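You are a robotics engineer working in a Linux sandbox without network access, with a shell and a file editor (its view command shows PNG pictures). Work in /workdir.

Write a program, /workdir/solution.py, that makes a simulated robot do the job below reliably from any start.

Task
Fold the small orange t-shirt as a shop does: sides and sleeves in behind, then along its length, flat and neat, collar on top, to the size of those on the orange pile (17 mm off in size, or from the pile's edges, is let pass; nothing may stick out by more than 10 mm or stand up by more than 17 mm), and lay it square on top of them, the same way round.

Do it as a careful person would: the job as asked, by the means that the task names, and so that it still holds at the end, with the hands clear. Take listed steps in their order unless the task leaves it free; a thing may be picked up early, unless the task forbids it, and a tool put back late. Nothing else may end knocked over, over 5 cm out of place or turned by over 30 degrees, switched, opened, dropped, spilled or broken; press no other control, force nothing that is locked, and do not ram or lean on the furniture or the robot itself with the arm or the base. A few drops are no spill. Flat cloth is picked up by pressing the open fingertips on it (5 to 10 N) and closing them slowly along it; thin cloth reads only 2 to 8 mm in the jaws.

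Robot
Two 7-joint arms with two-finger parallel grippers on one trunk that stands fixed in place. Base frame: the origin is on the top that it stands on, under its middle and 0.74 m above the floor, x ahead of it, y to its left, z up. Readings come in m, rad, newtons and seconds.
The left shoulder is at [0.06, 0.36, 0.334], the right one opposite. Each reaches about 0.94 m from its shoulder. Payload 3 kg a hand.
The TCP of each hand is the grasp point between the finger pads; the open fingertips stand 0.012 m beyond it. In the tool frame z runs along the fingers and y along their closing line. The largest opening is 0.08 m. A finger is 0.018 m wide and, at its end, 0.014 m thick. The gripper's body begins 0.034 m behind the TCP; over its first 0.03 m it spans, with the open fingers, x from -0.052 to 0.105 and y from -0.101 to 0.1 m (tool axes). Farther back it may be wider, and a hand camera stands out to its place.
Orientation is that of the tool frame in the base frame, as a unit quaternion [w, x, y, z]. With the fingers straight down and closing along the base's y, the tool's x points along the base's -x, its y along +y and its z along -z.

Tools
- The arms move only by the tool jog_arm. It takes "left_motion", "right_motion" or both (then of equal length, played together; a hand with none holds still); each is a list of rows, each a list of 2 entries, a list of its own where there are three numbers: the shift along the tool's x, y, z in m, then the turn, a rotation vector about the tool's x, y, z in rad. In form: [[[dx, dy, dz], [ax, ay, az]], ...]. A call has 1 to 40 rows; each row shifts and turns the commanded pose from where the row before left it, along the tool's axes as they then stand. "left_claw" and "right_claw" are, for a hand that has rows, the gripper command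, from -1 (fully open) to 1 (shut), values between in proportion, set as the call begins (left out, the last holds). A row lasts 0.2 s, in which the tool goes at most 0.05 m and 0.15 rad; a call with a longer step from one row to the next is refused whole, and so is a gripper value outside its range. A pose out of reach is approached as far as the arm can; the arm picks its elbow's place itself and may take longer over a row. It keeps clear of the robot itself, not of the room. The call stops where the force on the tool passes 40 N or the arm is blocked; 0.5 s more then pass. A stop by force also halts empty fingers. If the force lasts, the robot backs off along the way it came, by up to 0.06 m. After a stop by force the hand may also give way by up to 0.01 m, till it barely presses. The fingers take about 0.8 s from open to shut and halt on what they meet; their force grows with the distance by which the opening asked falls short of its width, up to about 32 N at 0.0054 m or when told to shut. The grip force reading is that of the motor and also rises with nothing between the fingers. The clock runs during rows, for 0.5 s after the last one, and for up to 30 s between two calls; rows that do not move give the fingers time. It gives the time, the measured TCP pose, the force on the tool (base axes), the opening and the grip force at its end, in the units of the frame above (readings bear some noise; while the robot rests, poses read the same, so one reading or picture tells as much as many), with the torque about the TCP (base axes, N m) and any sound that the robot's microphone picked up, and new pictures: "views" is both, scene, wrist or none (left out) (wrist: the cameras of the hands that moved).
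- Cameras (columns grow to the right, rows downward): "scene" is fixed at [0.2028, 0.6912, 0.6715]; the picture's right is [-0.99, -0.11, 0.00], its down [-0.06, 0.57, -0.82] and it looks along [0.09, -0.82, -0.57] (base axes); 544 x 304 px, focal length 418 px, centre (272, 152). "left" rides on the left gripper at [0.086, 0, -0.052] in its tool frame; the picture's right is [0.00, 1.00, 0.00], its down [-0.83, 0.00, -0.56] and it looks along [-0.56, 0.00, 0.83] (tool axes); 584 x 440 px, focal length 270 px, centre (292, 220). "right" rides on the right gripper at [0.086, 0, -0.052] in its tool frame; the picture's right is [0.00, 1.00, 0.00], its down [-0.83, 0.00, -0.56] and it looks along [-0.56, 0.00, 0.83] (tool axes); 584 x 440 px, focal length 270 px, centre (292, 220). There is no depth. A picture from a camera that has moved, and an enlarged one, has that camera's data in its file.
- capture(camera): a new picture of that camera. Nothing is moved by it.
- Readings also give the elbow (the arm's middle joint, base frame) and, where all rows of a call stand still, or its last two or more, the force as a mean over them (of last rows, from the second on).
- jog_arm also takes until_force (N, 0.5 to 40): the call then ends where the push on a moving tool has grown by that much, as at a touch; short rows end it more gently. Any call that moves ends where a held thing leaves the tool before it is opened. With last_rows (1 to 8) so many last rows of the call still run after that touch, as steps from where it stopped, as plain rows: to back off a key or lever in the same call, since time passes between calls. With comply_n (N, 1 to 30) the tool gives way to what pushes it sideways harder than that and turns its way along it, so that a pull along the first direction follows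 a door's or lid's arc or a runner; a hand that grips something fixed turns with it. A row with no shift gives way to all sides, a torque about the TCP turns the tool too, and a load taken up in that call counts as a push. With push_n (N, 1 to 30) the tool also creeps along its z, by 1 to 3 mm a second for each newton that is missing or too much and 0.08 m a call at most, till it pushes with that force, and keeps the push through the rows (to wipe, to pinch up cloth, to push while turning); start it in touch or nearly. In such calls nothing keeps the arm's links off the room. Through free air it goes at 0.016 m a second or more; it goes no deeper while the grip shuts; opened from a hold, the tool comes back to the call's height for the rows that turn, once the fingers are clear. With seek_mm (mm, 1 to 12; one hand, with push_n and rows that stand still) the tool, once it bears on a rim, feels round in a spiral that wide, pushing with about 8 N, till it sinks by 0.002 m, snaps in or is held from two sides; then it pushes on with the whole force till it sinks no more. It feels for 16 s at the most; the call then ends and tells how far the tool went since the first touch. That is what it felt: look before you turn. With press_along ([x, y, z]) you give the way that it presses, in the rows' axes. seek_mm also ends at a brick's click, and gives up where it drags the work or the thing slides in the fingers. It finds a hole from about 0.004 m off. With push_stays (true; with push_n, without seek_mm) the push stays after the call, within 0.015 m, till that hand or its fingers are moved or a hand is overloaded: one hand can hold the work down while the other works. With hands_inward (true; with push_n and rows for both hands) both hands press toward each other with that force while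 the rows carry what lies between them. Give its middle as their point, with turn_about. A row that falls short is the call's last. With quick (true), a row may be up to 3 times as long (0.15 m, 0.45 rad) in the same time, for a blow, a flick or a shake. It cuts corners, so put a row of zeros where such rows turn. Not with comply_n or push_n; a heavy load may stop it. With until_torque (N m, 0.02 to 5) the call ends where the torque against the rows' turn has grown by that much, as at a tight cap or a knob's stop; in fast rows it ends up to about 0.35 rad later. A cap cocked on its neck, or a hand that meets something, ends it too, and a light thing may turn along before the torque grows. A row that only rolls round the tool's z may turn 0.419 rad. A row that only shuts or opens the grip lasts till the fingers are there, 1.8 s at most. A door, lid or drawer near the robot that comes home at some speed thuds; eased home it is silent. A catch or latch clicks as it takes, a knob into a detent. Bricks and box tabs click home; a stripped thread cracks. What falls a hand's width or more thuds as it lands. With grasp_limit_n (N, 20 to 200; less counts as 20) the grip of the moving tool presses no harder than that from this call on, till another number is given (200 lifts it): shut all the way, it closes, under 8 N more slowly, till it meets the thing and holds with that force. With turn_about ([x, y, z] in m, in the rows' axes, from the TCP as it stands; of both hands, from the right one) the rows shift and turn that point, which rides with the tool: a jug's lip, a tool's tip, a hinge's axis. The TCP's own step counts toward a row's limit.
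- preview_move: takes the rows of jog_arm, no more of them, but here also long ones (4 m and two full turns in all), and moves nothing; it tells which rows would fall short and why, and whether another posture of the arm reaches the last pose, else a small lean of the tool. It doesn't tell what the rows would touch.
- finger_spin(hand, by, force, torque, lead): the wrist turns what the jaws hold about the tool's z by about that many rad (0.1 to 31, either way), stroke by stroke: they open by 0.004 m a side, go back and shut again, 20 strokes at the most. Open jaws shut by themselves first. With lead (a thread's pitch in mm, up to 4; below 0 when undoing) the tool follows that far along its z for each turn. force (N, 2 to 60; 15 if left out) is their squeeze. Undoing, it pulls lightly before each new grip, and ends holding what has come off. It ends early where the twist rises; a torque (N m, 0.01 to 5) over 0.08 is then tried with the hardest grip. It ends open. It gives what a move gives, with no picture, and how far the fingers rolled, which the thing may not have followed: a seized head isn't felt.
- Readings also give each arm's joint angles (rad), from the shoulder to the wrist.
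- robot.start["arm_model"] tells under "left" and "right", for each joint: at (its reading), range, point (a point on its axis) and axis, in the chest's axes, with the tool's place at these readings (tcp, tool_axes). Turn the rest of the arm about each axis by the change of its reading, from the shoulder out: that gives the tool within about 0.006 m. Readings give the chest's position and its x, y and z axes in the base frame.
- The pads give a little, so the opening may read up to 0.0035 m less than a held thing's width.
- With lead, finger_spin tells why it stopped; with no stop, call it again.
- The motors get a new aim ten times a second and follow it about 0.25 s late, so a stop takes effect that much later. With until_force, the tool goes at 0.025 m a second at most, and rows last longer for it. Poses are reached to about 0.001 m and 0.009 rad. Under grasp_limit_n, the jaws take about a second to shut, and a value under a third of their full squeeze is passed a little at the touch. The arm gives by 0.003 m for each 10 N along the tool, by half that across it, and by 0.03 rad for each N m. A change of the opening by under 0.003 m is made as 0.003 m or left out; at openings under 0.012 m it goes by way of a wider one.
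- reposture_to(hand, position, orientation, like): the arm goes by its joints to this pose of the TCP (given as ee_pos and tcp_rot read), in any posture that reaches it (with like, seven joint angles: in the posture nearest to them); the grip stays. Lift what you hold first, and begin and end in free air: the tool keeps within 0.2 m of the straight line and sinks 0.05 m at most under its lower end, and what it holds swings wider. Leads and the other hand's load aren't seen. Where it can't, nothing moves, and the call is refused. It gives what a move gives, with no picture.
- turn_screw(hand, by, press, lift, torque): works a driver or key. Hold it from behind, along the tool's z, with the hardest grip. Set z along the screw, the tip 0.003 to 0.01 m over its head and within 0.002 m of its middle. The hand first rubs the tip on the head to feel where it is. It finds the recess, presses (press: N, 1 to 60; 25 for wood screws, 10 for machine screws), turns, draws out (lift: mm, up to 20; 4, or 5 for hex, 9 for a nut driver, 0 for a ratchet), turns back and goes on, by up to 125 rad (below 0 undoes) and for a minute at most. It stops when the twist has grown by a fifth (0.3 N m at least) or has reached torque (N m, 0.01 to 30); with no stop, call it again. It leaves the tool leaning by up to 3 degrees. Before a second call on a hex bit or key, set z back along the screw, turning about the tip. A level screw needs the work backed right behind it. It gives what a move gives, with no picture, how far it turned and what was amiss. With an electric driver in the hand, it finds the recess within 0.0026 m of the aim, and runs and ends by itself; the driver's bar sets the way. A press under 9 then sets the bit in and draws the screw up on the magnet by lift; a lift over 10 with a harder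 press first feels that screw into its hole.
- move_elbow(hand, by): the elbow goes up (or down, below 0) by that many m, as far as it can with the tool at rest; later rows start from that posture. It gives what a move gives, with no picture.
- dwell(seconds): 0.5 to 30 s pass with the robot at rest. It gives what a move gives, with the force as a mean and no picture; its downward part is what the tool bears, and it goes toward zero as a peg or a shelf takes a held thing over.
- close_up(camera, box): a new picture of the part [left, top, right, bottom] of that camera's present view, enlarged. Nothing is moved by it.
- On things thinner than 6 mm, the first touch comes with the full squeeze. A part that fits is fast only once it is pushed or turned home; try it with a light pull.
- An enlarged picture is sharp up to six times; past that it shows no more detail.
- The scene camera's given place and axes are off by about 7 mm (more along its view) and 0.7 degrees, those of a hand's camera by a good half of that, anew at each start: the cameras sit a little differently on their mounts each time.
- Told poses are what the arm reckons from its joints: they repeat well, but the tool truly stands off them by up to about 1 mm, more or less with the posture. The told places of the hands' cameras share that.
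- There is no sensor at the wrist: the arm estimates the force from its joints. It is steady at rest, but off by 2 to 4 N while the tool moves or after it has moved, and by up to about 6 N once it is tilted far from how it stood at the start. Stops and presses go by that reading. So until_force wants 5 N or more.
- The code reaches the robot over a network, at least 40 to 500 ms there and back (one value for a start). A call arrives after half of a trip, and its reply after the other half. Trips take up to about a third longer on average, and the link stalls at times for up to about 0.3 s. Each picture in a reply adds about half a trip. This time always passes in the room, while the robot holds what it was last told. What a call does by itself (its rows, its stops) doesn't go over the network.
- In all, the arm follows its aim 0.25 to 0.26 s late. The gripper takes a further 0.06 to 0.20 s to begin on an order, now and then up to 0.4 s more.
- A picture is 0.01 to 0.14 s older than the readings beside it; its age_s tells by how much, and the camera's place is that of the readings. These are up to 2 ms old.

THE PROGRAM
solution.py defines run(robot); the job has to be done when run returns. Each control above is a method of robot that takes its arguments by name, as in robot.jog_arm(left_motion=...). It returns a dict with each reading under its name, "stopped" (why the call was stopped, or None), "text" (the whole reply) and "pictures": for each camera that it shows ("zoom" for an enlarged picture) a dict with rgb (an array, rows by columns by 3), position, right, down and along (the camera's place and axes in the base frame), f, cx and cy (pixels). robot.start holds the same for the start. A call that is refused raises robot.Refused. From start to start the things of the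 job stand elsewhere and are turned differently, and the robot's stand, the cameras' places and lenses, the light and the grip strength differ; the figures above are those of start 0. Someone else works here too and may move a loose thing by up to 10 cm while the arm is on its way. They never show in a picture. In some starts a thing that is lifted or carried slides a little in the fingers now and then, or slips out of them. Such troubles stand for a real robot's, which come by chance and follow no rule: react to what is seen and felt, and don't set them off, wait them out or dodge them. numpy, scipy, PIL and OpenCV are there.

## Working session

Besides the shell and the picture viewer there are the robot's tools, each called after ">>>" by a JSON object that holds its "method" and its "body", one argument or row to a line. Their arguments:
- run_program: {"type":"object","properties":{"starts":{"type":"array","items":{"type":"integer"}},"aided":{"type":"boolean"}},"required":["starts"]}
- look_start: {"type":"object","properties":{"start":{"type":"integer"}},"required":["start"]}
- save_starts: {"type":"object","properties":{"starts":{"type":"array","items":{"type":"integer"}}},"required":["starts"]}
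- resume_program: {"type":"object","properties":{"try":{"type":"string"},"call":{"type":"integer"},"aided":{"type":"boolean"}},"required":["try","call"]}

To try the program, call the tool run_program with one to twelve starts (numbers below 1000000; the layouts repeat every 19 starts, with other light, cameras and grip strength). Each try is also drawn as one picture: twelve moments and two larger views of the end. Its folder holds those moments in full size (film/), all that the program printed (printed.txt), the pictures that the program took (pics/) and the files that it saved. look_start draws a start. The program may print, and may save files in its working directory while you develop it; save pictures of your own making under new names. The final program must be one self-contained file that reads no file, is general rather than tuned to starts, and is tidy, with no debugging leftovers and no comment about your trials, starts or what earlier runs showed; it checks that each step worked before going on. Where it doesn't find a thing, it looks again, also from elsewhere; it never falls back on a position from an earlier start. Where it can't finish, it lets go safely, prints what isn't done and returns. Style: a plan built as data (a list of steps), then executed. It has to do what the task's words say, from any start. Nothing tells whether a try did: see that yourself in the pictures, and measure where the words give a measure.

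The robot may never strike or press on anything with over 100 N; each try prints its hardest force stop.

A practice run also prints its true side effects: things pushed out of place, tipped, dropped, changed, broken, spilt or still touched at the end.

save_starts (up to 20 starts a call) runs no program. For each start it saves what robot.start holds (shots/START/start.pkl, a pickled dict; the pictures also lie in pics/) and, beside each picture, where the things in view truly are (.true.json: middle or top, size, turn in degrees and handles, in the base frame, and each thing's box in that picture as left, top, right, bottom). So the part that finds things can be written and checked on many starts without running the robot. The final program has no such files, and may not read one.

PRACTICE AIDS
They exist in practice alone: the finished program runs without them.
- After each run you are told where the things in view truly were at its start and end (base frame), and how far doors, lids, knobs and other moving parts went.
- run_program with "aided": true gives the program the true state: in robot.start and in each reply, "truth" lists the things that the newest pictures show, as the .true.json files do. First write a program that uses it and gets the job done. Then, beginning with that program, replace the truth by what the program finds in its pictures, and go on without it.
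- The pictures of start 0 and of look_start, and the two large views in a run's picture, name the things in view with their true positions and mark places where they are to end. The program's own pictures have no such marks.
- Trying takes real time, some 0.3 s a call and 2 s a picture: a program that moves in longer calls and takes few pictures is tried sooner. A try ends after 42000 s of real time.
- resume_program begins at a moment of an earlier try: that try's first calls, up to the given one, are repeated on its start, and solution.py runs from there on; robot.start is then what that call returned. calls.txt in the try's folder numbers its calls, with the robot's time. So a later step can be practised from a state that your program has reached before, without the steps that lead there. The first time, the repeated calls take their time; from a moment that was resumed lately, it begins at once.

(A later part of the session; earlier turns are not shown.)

View /tmp/m1.png

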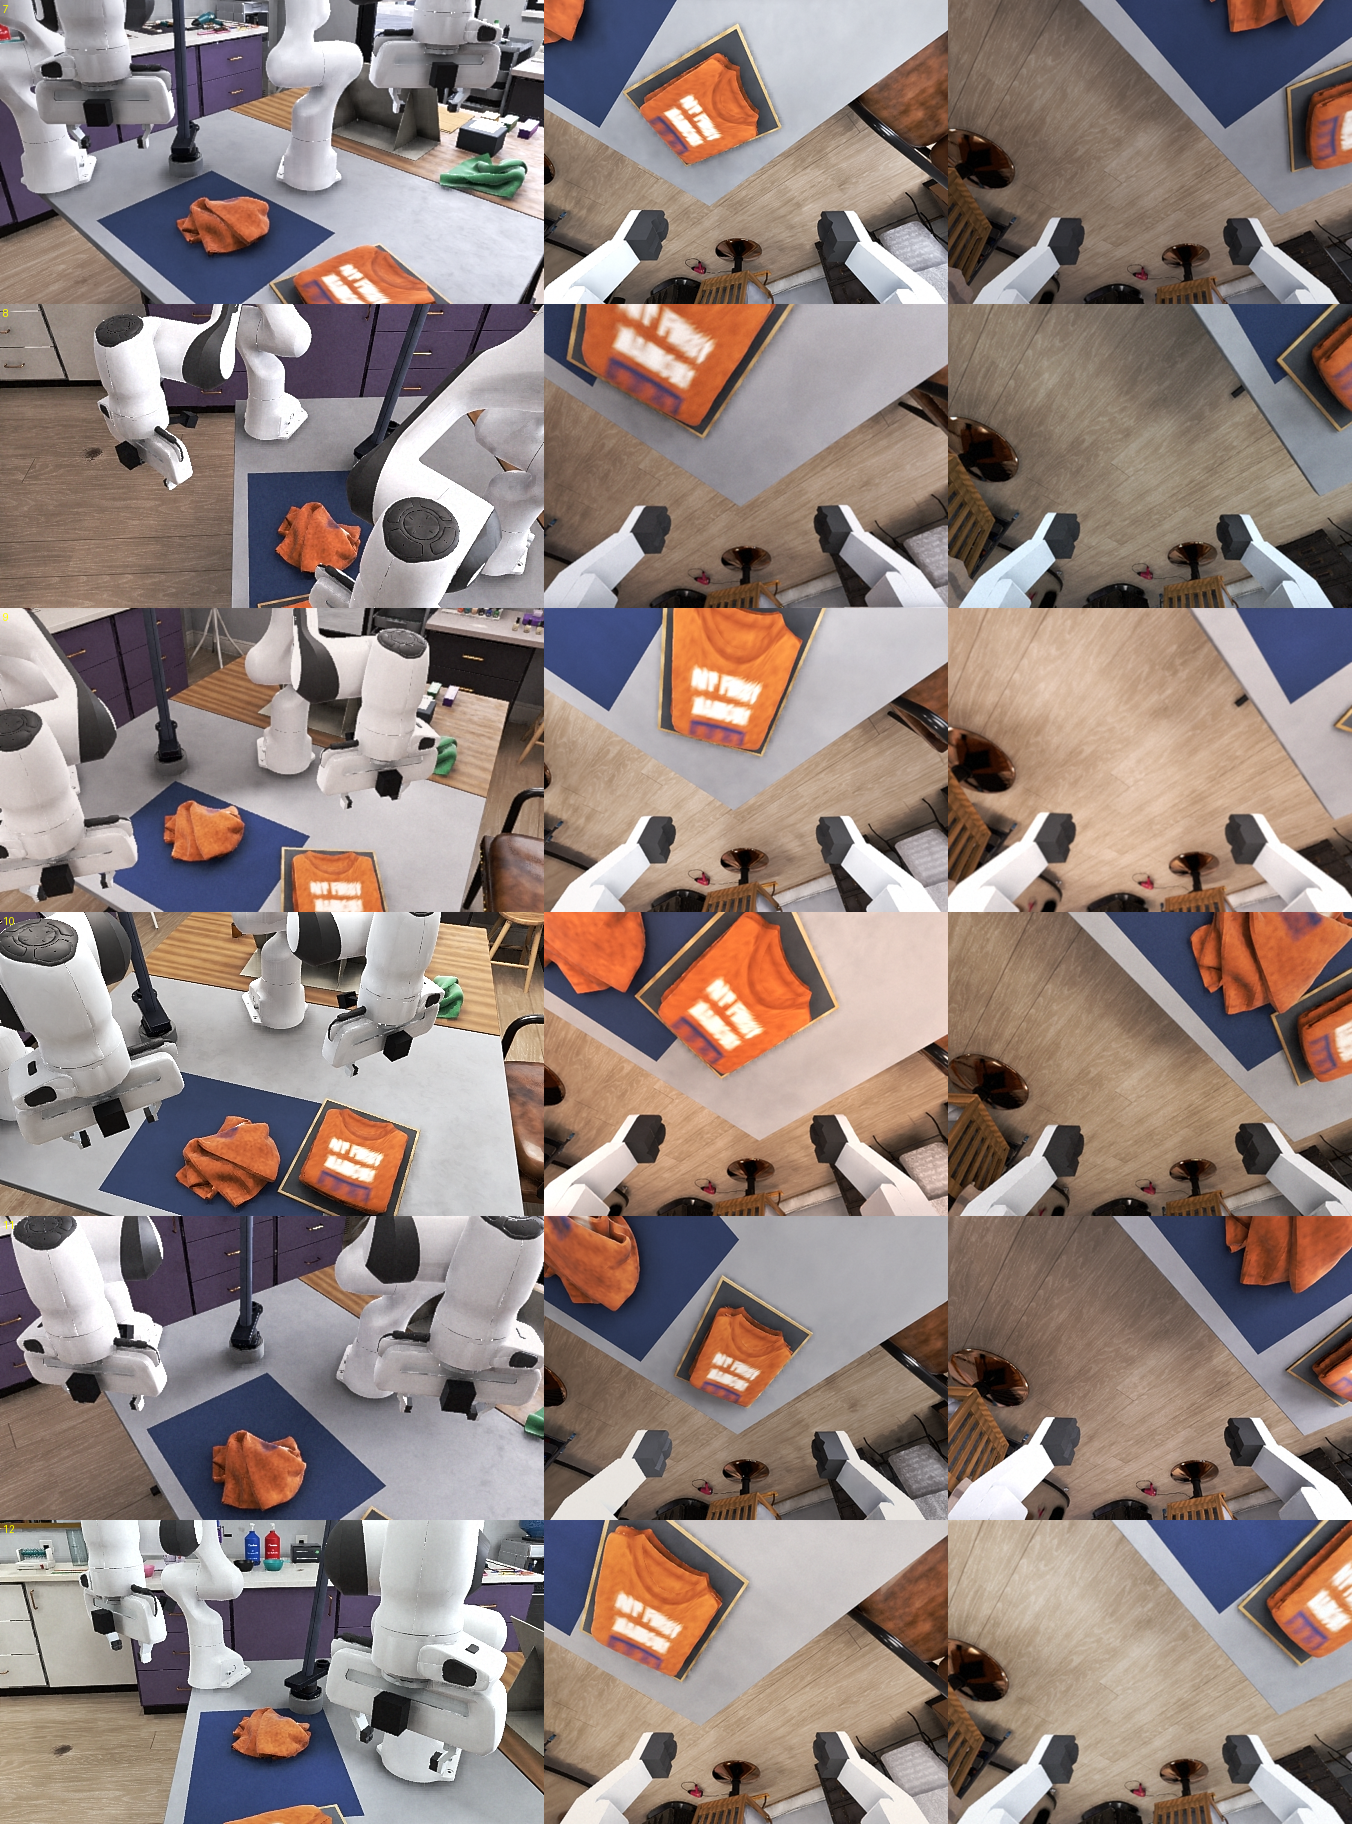

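View /tmp/m2.png

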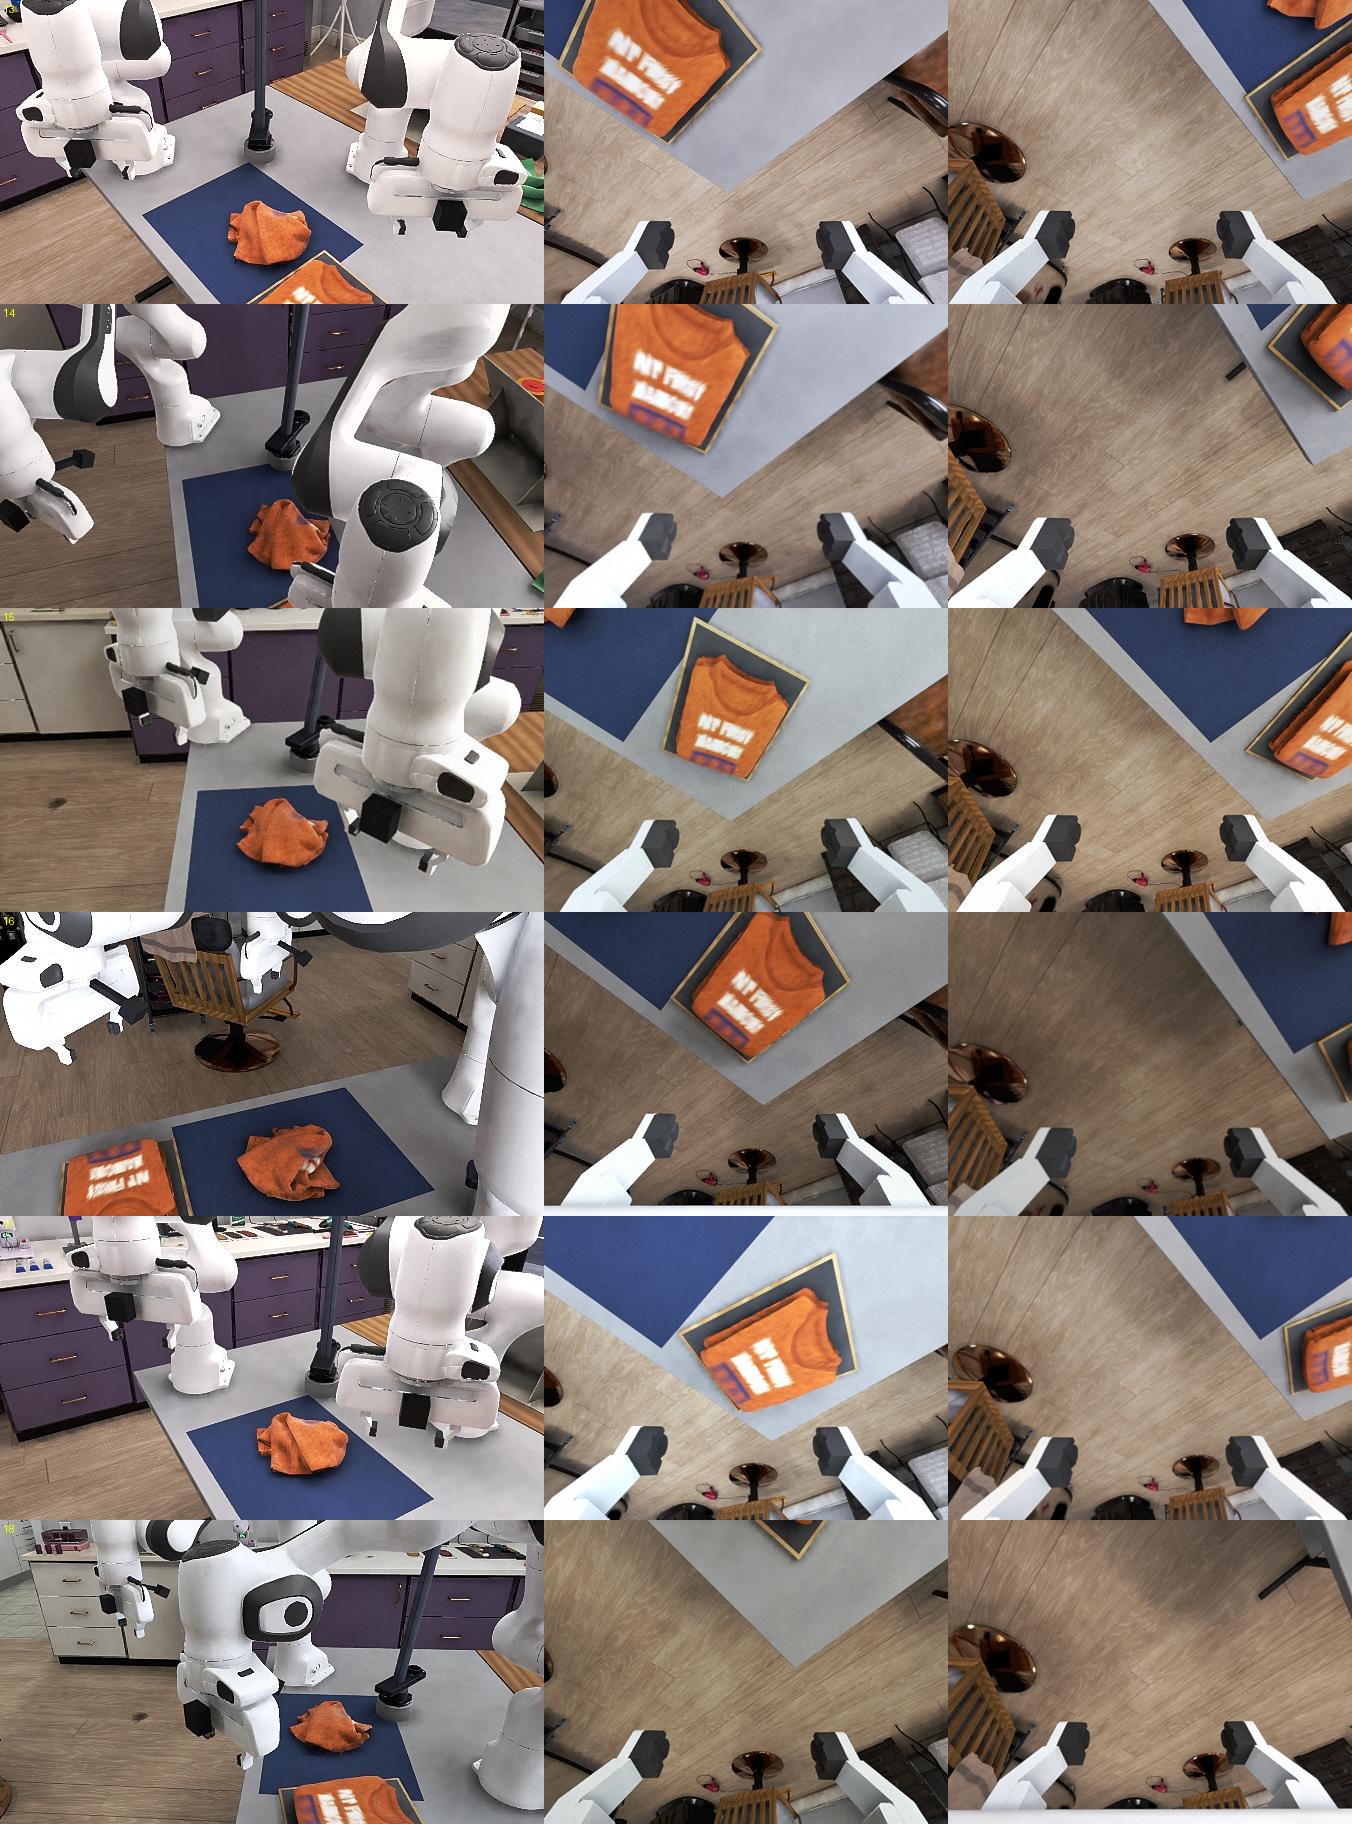

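```bash
mkdir -p /workdir/dev && cd /workdir/dev && cat > base.py <<'E'
import numpy as np, cv2, pickle, time
from scipy.spatial.transform import Rotation as Rot, Slerp
np.set_printoptions(precision=4,suppress=True,linewidth=200)
HANDS=('left','right')
def qmat(q): return Rot.from_quat([q[1],q[2],q[3],q[0]]).as_matrix()
def mquat(R):
    q=Rot.from_matrix(R).as_quat(); return [float(q[3]),float(q[0]),float(q[1]),float(q[2])]
def rz(a): return Rot.from_rotvec([0,0,a]).as_matrix()
def ry(a): return Rot.from_rotvec([0,a,0]).as_matrix()
def rx(a): return Rot.from_rotvec([a,0,0]).as_matrix()
DOWN=np.diag([-1.,1,-1])
def ori(yaw=0,pitch=0,roll=0):
    "degrees; pitch>0: fingers point forward (along yaw)"
    return rz(np.radians(yaw))@rx(np.radians(roll))@ry(-np.radians(pitch))@DOWN
class Bot:
    def __init__(s,robot):
        s.r=robot; s.last=robot.start; s.n=0; s.cmd={}
        s.sync()
    def sync(s,hands=HANDS):
        for h in hands: s.cmd[h]=s.pose(h)
    def pose(s,h): return np.array(s.last[h+'_ee_pos']),qmat(s.last[h+'_tcp_rot'])
    def upd(s,r):
        s.last={**s.last,**r}; return r
    def path(s,h,wps,n):
        p,R=s.cmd[h]; out=[]
        for (q,Q),k in zip(wps,n):
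            q=np.array(q,float); Q=R if Q is None else Q
            rv=Rot.from_matrix(R.T@Q).as_rotvec()
            for i in range(1,k+1):
                out.append((p+(q-p)*i/k,R@Rot.from_rotvec(rv*i/k).as_matrix()))
            p,R=q,Q
        return out
    def move(s,left=None,right=None,v=0.045,w=0.14,hold=0,**kw):
        W={h:(x if isinstance(x,list) else [x]) for h,x in (('left',left),('right',right)) if x is not None}
        m=len(next(iter(W.values()))); n=[1]*m
        vs=v if isinstance(v,list) else [v]*m
        for h,wps in W.items():
            p,R=s.cmd[h]
            for i,(q,Q) in enumerate(wps):
                Q=R if Q is None else Q
                n[i]=max(n[i],int(np.ceil(np.linalg.norm(np.array(q)-p)/vs[i]-1e-6)),int(np.ceil(Rot.from_matrix(R.T@Q).magnitude()/w-1e-6)))
                p,R=np.array(q),Q
        P={h:s.path(h,W[h],n) for h in W}
        for h in P: P[h]+=[P[h][-1]]*hold
        N=sum(n)+hold
        for a in range(0,N,40):
            args={}
            for h in P:
                p,R=s.cmd[h]; rows=[]
                for q,Q in P[h][a:a+40]:
                    rows.append([(R.T@(q-p)).tolist(),Rot.from_matrix(R.T@Q).as_rotvec().tolist()]); p,R=q,Q
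                args[h+'_motion']=rows; s.cmd[h]=(p,R)
            r=s.upd(s.r.jog_arm(**args,**kw))
            if r['stopped']:
                print('  stopped:',r['stopped']); s.sync(P); break
        for h in P:
            e=s.pose(h)[0]-s.cmd[h][0]; ea=Rot.from_matrix(s.pose(h)[1].T@s.cmd[h][1]).magnitude()
            if np.linalg.norm(e)>0.003 or ea>0.03: print('  off',h,e,round(ea,3),r['text'][:200].replace('\n',' | '))
        return r
    def claw(s,left=None,right=None,rows=4,**kw):
        a={}
        for h,c in (('left',left),('right',right)):
            if c is not None: a[h+'_motion']=[[[0,0,0],[0,0,0]]]*rows; a[h+'_claw']=c
        return s.upd(s.r.jog_arm(**a,**kw))
    def shot(s,cam,name=None,box=None):
        r=s.r.capture(camera=cam) if box is None else s.r.close_up(camera=cam,box=box)
        s.upd(r); pic=next(iter(r['pictures'].values()))
        if name:
            pickle.dump(dict(pic=pic,truth=r.get('truth'),rd={k:v for k,v in s.last.items() if k not in('pictures','truth','text')}),open(f'{name}.pkl','wb'))
            cv2.imwrite(f'{name}.png',pic['rgb'][...,::-1])
        return pic
    def say(s,tag=''):
        print(tag,'t=%.1f'%s.last['time_s'],*[f"{h[0]}: p{np.array(s.last[h+'_ee_pos'])} F{np.round(s.last[h+'_wrist_force'],1)} w{s.last[h+'_grip_width']} g{s.last[h+'_grasp_force']}" for h in HANDS])
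    def shirt(s):
        t=s.last.get('truth')
        if isinstance(t,dict): t=t['things']
        for x in t or []:
            if x['name'].startswith('small'): return x
def project(pic,P):
    d=np.asarray(P,float)-np.array(pic['position'])
    z=d@np.array(pic['along'])
    return np.stack([pic['cx']+pic['f']*(d@np.array(pic['right']))/z,pic['cy']+pic['f']*(d@np.array(pic['down']))/z],-1)
def ray(pic,uv):
    uv=np.asarray(uv,float)
    return ((uv[...,:1]-pic['cx'])*np.array(pic['right'])+(uv[...,1:]-pic['cy'])*np.array(pic['down']))/pic['f']+np.array(pic['along'])
def onplane(pic,uv,z=0):
    d=ray(pic,uv); o=np.array(pic['position'])
    return o+d*((z-o[2])/d[...,2:])
def ortho(pic,x0,x1,y0,y1,res,z=0):
    "rows: x from x1 down to x0; columns: y from y1 to y0"
    X,Y=np.meshgrid(np.arange(x1,x0,-res),np.arange(y1,y0,-res),indexing='ij')
    P=np.stack([X,Y,np.full_like(X,z)],-1)
    uv=project(pic,P).astype(np.float32)-0.5
    uv[((P-np.array(pic['position']))@np.array(pic['along']))<0.01]=-100
    return cv2.remap(pic['rgb'],uv[...,0],uv[...,1],cv2.INTER_LINEAR)
E
cat > mk.sh <<'E'
#!/bin/bash
cd /workdir/dev; cat "$@" > ../solution.py
E
chmod +x mk.sh
cat > e1.py <<'E'
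def run(robot):
    b=Bot(robot); t=time.time()
    print(robot.start.get('truth'))
    sh=b.shirt(); c=np.array(sh['centre'])
    b.move(left=([0.35,0.15,0.45],ori(0,-34)),right=([0.3,-0.35,0.35],ori(0,0))); b.say(); print(time.time()-t)
    print(b.last['text'])
    b.shot('left','a'); b.shot('scene','s')
    b.move(left=([c[0]+0.0,c[1],0.3],ori(0,-34))); b.say()
    p=b.shot('left','b')
    u,v=project(p,c)
    b.shot('left','c',[int(u-110),int(v-110),int(u+110),int(v+110)])
    b.move(left=([0.545,0.306,0.3],ori(0,-34))); b.say()
    p=b.shot('left','d')
    u,v=project(p,[0.545,0.306,0.04])
    b.shot('left','e',[int(u-150),int(v-140),int(u+150),int(v+140)])
    print(time.time()-t)
E
./mk.sh base.py e1.py
```

```text
(no output)
```

>>> {"method": "run_program", "body": {
  "starts": [4],
  "aided": true
}}

```text
start 4: the program ran to its end; ended at 10 s after 9 calls; force stops 0; side effects: none; picture: runs/003_start4/film.png
truly, at the start (base frame, m): small orange t-shirt middle [0.325, 0.08, 0.022], its own corners (two of the hem, then the upper outer ends) [[0.373, 0.051, 0.003], [0.318, 0.08, 0.002], [0.358, 0.142, 0.001], [0.254, -0.021, 0.002]], the middle of its top edge [0.27, 0.098, 0.002], 22% lying open; folded orange t-shirt middle [0.551, 0.309, 0.037], turned 69.0 degrees; folded orange t-shirt middle [0.541, 0.309, 0.016], turned 67.0 degrees; shirt board middle [0.545, 0.306, 0.003], turned 68.0 degrees
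truly, at the end (base frame, m): small orange t-shirt middle [0.325, 0.08, 0.022], its own corners (two of the hem, then the upper outer ends) [[0.373, 0.051, 0.003], [0.318, 0.08, 0.002], [0.358, 0.142, 0.001], [0.254, -0.021, 0.002]], the middle of its top edge [0.27, 0.098, 0.002], 22% lying open; folded orange t-shirt middle [0.551, 0.309, 0.037], turned 69.0 degrees; folded orange t-shirt middle [0.541, 0.309, 0.016], turned 67.0 degrees; shirt board middle [0.545, 0.306, 0.003], turned 68.0 degrees
[{'name': 'small orange t-shirt', 'centre': [0.325, 0.08, 0.022], 'corners': [[0.401, -0.002, 0.015], [0.402, 0.136, 0.016], [0.239, 0.151, 0.011], [0.26, -0.031, 0.005]], 'top_z': 0.065, 'own_corners': [[0.373, 0.051, 0.003], [0.318, 0.08, 0.002], [0.358, 0.142, 0.001], [0.254, -0.021, 0.002]], 'lies_open': 0.22, 'neck': [0.27, 0.098, 0.002]}, {'name': 'folded orange t-shirt', 'centre': [0.551, 0.309, 0.037], 'size': [0.189, 0.229, 0.021], 'yaw': 69.0, 'tilt': 0, 'foot_top_z': [0.027, 0.048]}, {'name': 'folded orange t-shirt', 'centre': [0.541, 0.309, 0.016], 'size': [0.189, 0.229, 0.021], 'yaw': 67.0, 'tilt': 0, 'foot_top_z': [0.004, 0.028]}, {'name': 'shirt board', 'centre': [0.545, 0.306, 0.003], 'size': [0.23, 0.28, 0.006], 'yaw': 68.0, 'tilt': 0, 'foot_top_z': [0.0, 0.006]}]
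 t=2.3 l: p[0.3497 0.1494 0.4497] F[ 0.9 -1.5  1.9] w0.08 g0.0 r: p[ 0.2989 -0.3501  0.3493] F[ 0.7 -1.1  0.9] w0.08 g0.0
1.7200026512145996
time_s: 2.3
left_ee_pos: [0.3497, 0.1494, 0.4497]
left_tcp_rot: [-0.289, 0.001, 0.957, 0.0]
left_wrist_force: [0.9, -1.5, 1.9]
left_torque: [0.0, -0.07, -0.33]
left_grip_width: 0.08
left_grasp_force: 0.0
left_joint angles: [0.173, -0.305, 0.251, 2.061, 0.307, 1.92, 0.415]
left_elbow: [0.038, 0.3429, 0.6591]
right_ee_pos: [0.2989, -0.3501, 0.3493]
right_tcp_rot: [0.003, 0.0, 1.0, 0.002]
right_wrist_force: [0.7, -1.1, 0.9]
right_torque: [0.36, 0.07, -0.07]
right_grip_width: 0.08
right_grasp_force: 0.0
right_joint angles: [0.201, -1.101, -0.134, 2.866, -0.119, 1.37, 0.162]
right_elbow: [-0.178, -0.4201, 0.5501]
left joints allow a turn about the tool's z of: [4.189, -1.745]
right joints allow a turn about the tool's z of: [2.618, -4.712]
chest position: [-0.0, -0.0001, 0.334]
chest axes: [[1.0, -0.0001, 0.0], [0.0001, 1.0, 0.0], [0.0, 0.0, 1.0]]
 t=4.7 l: p[0.3255 0.0796 0.2994] F[-0.8 -1.2  2.2] w0.08 g0.0 r: p[ 0.2992 -0.35    0.3496] F[ 0.7 -1.4  0.9] w0.08 g0.0
 t=8.6 l: p[0.5451 0.3056 0.3006] F[ 1.1 -0.7  0.7] w0.08 g0.1 r: p[ 0.2992 -0.35    0.3495] F[ 0.7 -1.3  0.9] w0.08 g0.0
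8.444196701049805
```

```bash
cd /workdir; ls -R runs/003_start4 | head -50; cat runs/003_start4/calls.txt
```

```text
runs/003_start4:
a.pkl
a.png
b.pkl
b.png
c.pkl
c.png
calls.txt
d.pkl
d.png
e.pkl
e.png
film
film.png
pics
printed.txt
s.pkl
s.png
solution.py

runs/003_start4/film:
00_0s.png
01_0s.png
02_3s.png
03_3s.png
04_3s.png
05_3s.png
06_9s.png
07_9s.png
08_9s.png
09_9s.png
10_10s.png
11_10s.png

runs/003_start4/pics:
000_left.json
000_left.png
000_right.json
000_right.png
000_scene.json
000_scene.png
002_left.json
002_left.png
003_scene.json
003_scene.png
005_left.json
005_left.png
006_zoom.json
006_zoom.png
009_left.json
1 2.3 s jog_arm
2 2.5 s capture
3 2.9 s capture
4 4.7 s jog_arm
5 4.9 s capture
6 5.3 s close_up
7 8.6 s jog_arm
8 8.9 s capture
9 9.3 s close_up
```

View /workdir/runs/003_start4/film.png

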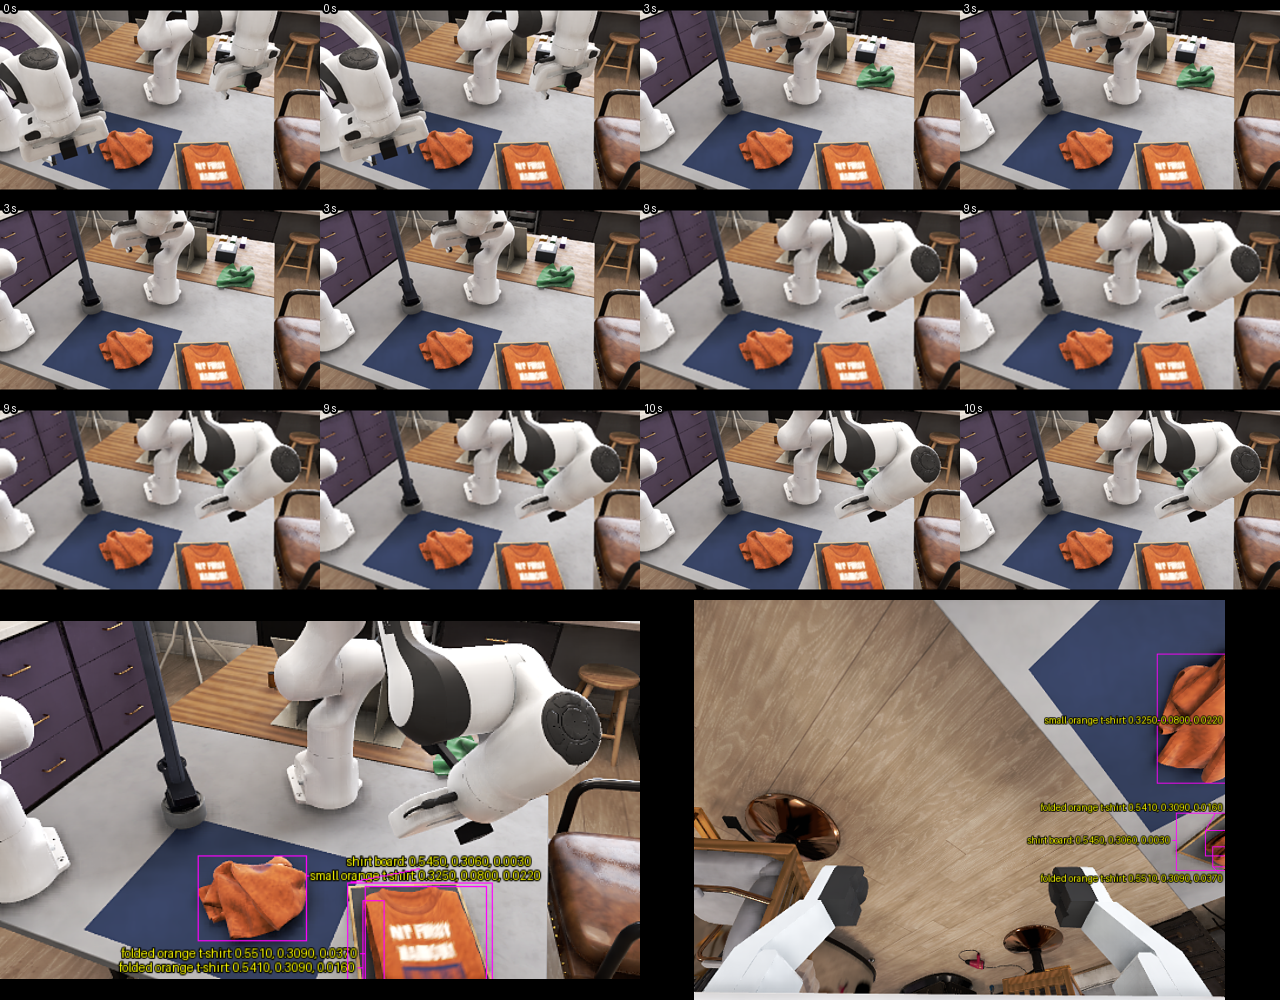

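```bash
cd /workdir/dev; cat > vw.py <<'E'
import sys
from PIL import Image,ImageDraw
def mont(files,cols=3,w=560,out='/tmp/v.png'):
    ims=[Image.open(f).convert('RGB') if isinstance(f,str) else Image.fromarray(f) for f in files]
    ims=[i.resize((w,int(i.height*w/i.width)),Image.LANCZOS) for i in ims]
    rows=[ims[i:i+cols] for i in range(0,len(ims),cols)]
    W=Image.new('RGB',(w*min(cols,len(ims)),sum(max(i.height for i in r) for r in rows)))
    y=0;k=0
    for r in rows:
        for j,i in enumerate(r):
            W.paste(i,(j*w,y))
            if isinstance(files[k],str): ImageDraw.Draw(W).text((j*w+3,y+3),files[k].split('runs/')[-1],fill='yellow')
            k+=1
        y+=max(i.height for i in r)
    W.save(out)
if __name__=='__main__': mont(sys.argv[3:],int(sys.argv[1]),int(sys.argv[2]))
E
R=../runs/003_start4; python3 vw.py 2 700 $R/a.png $R/b.png $R/c.png $R/e.png; file $R/c.png
```

```text
bash: file: command not found
```

View /tmp/v.png

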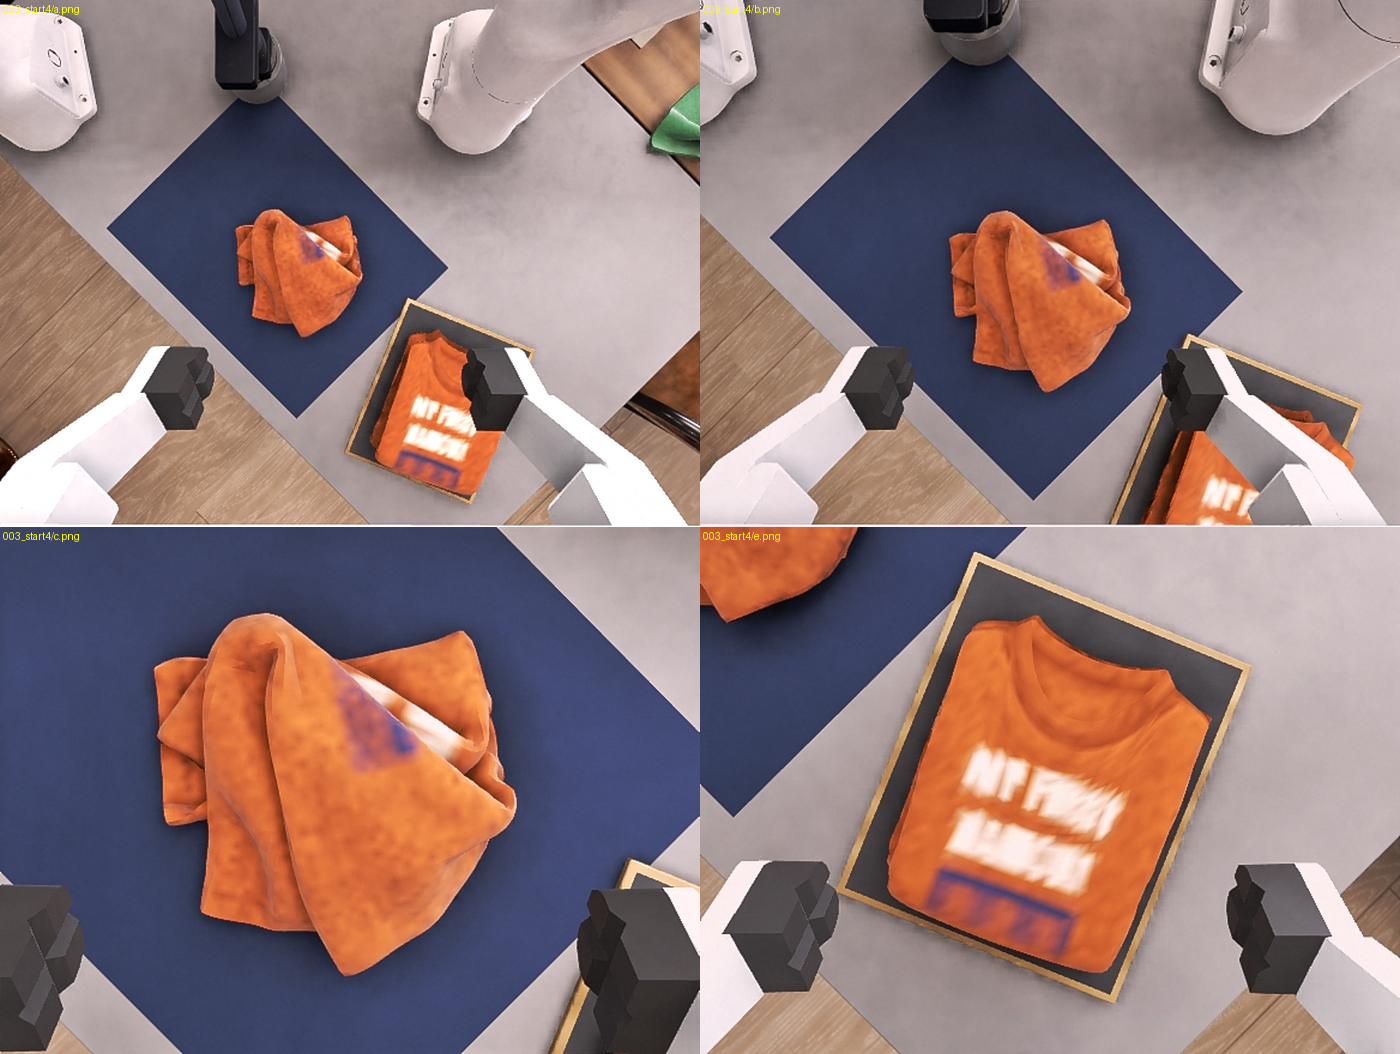

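```bash
cd /workdir/dev; cat > /tmp/o.py <<'E'
import sys; sys.path.insert(0,'/workdir/dev')
from base import *
d=pickle.load(open('/workdir/runs/003_start4/a.pkl','rb'));p=d['pic']
print(pickle.load(open('/workdir/runs/003_start4/c.pkl','rb'))['pic']['rgb'].shape)
o=ortho(p,-0.15,0.85,-0.5,0.8,0.0015)[...,::-1].copy()
for x in np.arange(-0.1,0.85,0.1):
    r=int((0.85-x)/0.0015); cv2.line(o,(0,r),(2000,r),(0,255,0),1); cv2.putText(o,'%.1f'%x,(0,r),0,0.5,(0,255,255))
for y in np.arange(-0.4,0.8,0.1):
    r=int((0.8-y)/0.0015); cv2.line(o,(r,0),(r,2000),(0,255,0),1); cv2.putText(o,'%.1f'%y,(r,15),0,0.5,(0,255,255))
cv2.imwrite('/tmp/v.png',o)
E
python3 /tmp/o.py
cat > e2.py <<'E'
def run(robot):
    b=Bot(robot); t=time.time()
    b.move(left=([0.35,0.35,0.35],ori(0,0)),right=([0.4,0.04,0.12],ori(0,0))); b.say()
    b.move(right=([0.39,0.09,0.07],None))
    b.move(right=([0.39,0.09,0.005],None),v=0.004,until_force=6); b.say('touch'); print(b.last['text'][:300]); print(time.time()-t)
    b.shot('scene','s0'); b.shot('right','r0')
    b.claw(right=1,rows=8,push_n=6); b.say('shut'); print(time.time()-t); b.sync()
    b.shot('right','r1')
    b.move(right=([0.35,0.03,0.6],None),v=0.03); b.say('up'); print(time.time()-t)
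    b.shot('scene','s1'); print(b.shirt())
    b.move(left=([0.35,0.4,0.3],ori(-90,56))); b.say()
    b.shot('left','l1'); print(b.shirt())
    b.shot('scene','s2'); print(time.time()-t)
E
./mk.sh base.py e2.py
```

```text
(440, 584, 3)
```

View /tmp/v.png

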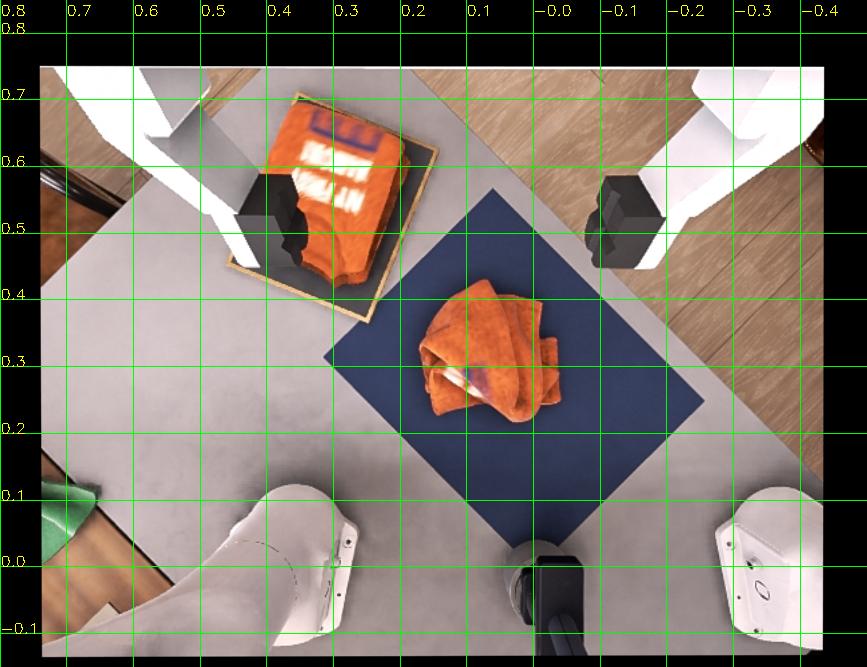

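>>> {"method": "run_program", "body": {
  "starts": [4],
  "aided": true
}}

```text
start 4: the program ran to its end; ended at 23 s after 12 calls; force stops 0; side effects: kt tee is still touched; picture: runs/004_start4/film.png
truly, at the start (base frame, m): small orange t-shirt middle [0.325, 0.08, 0.022], its own corners (two of the hem, then the upper outer ends) [[0.373, 0.051, 0.003], [0.318, 0.08, 0.002], [0.358, 0.142, 0.001], [0.254, -0.021, 0.002]], the middle of its top edge [0.27, 0.098, 0.002], 22% lying open; folded orange t-shirt middle [0.551, 0.309, 0.037], turned 69.0 degrees; folded orange t-shirt middle [0.541, 0.309, 0.016], turned 67.0 degrees; shirt board middle [0.545, 0.306, 0.003], turned 68.0 degrees
truly, at the end (base frame, m): small orange t-shirt middle [0.307, 0.025, 0.524], its own corners (two of the hem, then the upper outer ends) [[0.335, 0.027, 0.571], [0.299, 0.025, 0.549], [0.327, 0.024, 0.546], [0.29, -0.019, 0.308]], the middle of its top edge [0.29, 0.06, 0.427], 11% lying open; folded orange t-shirt middle [0.551, 0.309, 0.037], turned 69.0 degrees; folded orange t-shirt middle [0.541, 0.309, 0.016], turned 67.0 degrees; shirt board middle [0.545, 0.306, 0.003], turned 68.0 degrees
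 t=2.6 l: p[0.3502 0.3501 0.3495] F[ 0.9 -0.7  0.2] w0.08 g0.1 r: p[0.4003 0.0393 0.1203] F[ 0.2 -0.6  0. ] w0.08 g0.1
  stopped: stopped in row 16 (right hand): the force on the tool changed by as much as was asked; the commanded pose now lies on the row's line, as far along as the tool got
touch t=8.5 l: p[0.3502 0.3501 0.3495] F[ 0.6 -0.4  0.6] w0.08 g0.0 r: p[0.3903 0.0904 0.0193] F[ 1.8 -1.9  1.7] w0.08 g0.0
time_s: 8.5
left_ee_pos: [0.3502, 0.3501, 0.3495]
left_tcp_rot: [0.0, -0.002, 1.0, -0.001]
left_wrist_force: [0.6, -0.4, 0.6]
left_torque: [0.04, -0.01, -0.06]
left_grip_width: 0.08
left_grasp_force: 0.0
left_joint angles: [-0.005, -0.869, 0.033, 2.765, 0.028, 1.246, 0.012]
left_elbow: [-0.1279, 0.3
20.546831369400024
shut t=13.3 l: p[0.3502 0.3501 0.3496] F[ 0.6 -0.5  0.6] w0.08 g0.2 r: p[0.3904 0.0906 0.0186] F[1.  0.2 6. ] w0.0104 g37.1
70.52223873138428
  off right [ 0.0015 -0.0009 -0.0028] 0.004 time_s: 18.5 | left_ee_pos: [0.3502, 0.35, 0.3496] | left_tcp_rot: [0.0, -0.002, 1.0, 0.0] | left_wrist_force: [0.6, -0.5, 0.6] | left_torque: [0.04, -0.02, -0.07] | left_grip_width: 0.08 | left_grasp_force: 0.2 | 
up t=18.5 l: p[0.3502 0.35   0.3496] F[ 0.6 -0.5  0.6] w0.08 g0.2 r: p[0.3515 0.0291 0.5972] F[ 1.3 -2.2 -0.7] w0.0103 g36.9
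127.72172331809998
{'name': 'small orange t-shirt', 'centre': [0.307, 0.026, 0.524], 'corners': [[0.307, -0.064, 0.396], [0.399, 0.029, 0.603], [0.249, 0.117, 0.407], [0.244, -0.031, 0.51]], 'top_z': 0.631, 'own_corners': [[0.335, 0.027, 0.571], [0.299, 0.025, 0.549], [0.327, 0.024, 0.546], [0.294, -0.017, 0.308]], 'lies_open': 0.11, 'neck': [0.29, 0.059, 0.427]}
 t=22.3 l: p[0.3501 0.3997 0.2993] F[ 1.6 -2.5  0.3] w0.08 g0.1 r: p[0.3514 0.029  0.5977] F[ 1.3 -2.4  0.1] w0.0103 g36.8
{'name': 'small orange t-shirt', 'centre': [0.307, 0.025, 0.524], 'corners': [[0.305, -0.065, 0.397], [0.399, 0.029, 0.603], [0.245, 0.116, 0.407], [0.236, 0.094, 0.406]], 'top_z': 0.631, 'own_corners': [[0.335, 0.027, 0.571], [0.299, 0.025, 0.549], [0.327, 0.024, 0.546], [0.289, -0.019, 0.308]], 'lies_open': 0.11, 'neck': [0.29, 0.06, 0.427]}
178.54299759864807
```

```bash
cd /workdir/dev; R=../runs/004_start4; python3 vw.py 3 584 $R/s0.png $R/s1.png $R/s2.png $R/r0.png $R/r1.png $R/l1.png; cat $R/calls.txt
```

```text
1 2.6 s jog_arm
2 4.5 s jog_arm
3 8.5 s jog_arm
4 8.8 s capture
5 9.2 s capture
6 13.3 s jog_arm
7 13.6 s capture
8 18.5 s jog_arm
9 18.8 s capture
10 22.3 s jog_arm
11 22.5 s capture
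12 22.9 s capture
```

View /tmp/v.png

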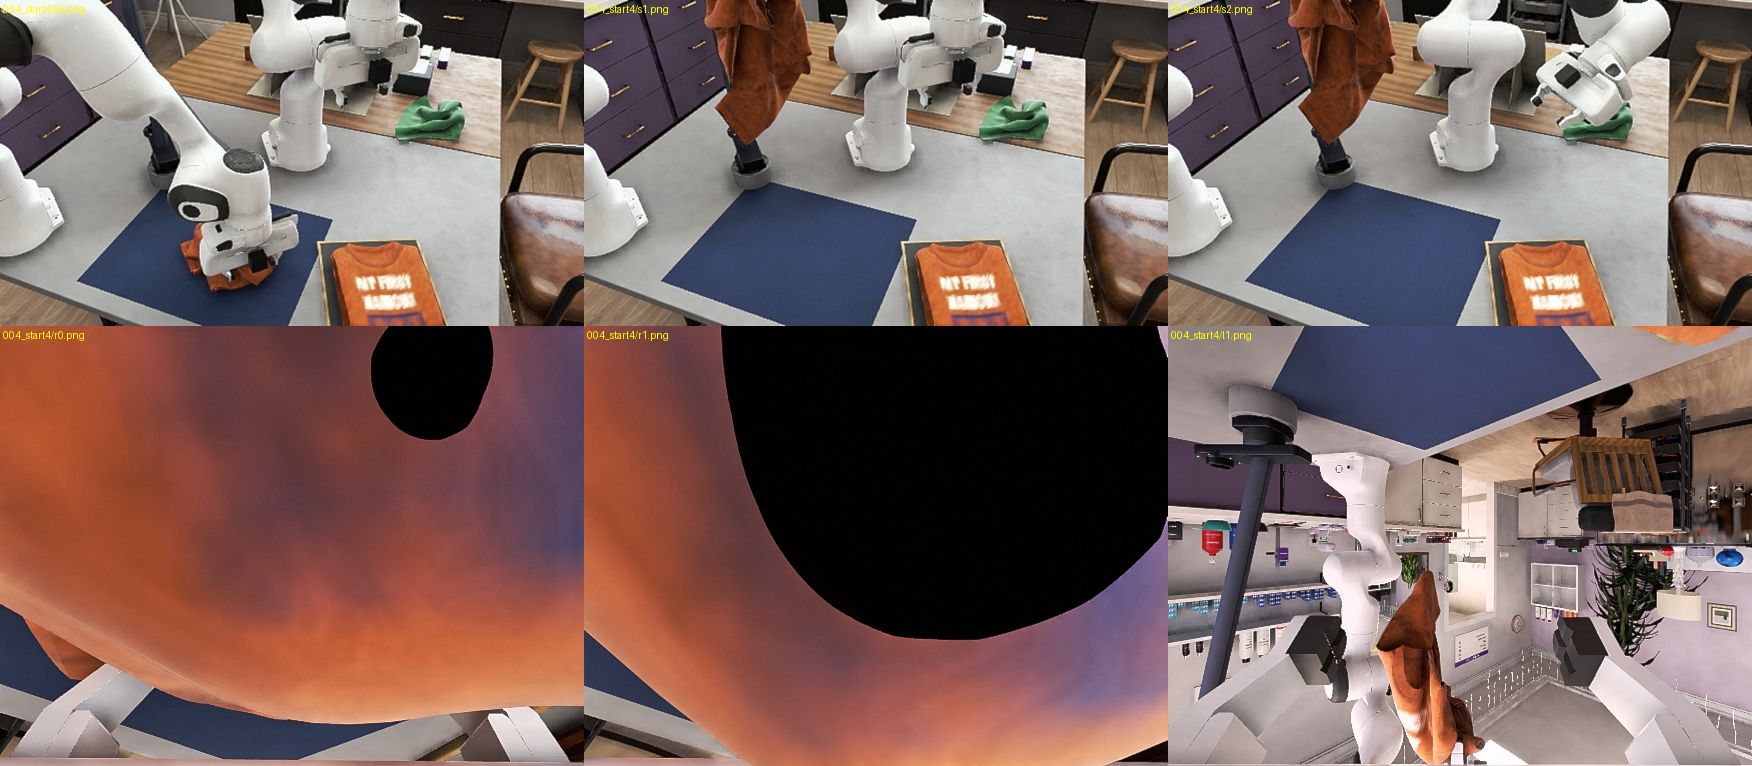

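```bash
cd /workdir/dev; cat > e3.py <<'E'
def run(robot):
    b=Bot(robot); t=time.time()
    b.move(left=([0.30,0.13,0.55],ori(0,-34)),right=([0.3,-0.35,0.35],ori(0,0)))
    b.shot('left','a')
    print(t,time.time())
E
./mk.sh base.py e3.py
```

```text
(no output)
```

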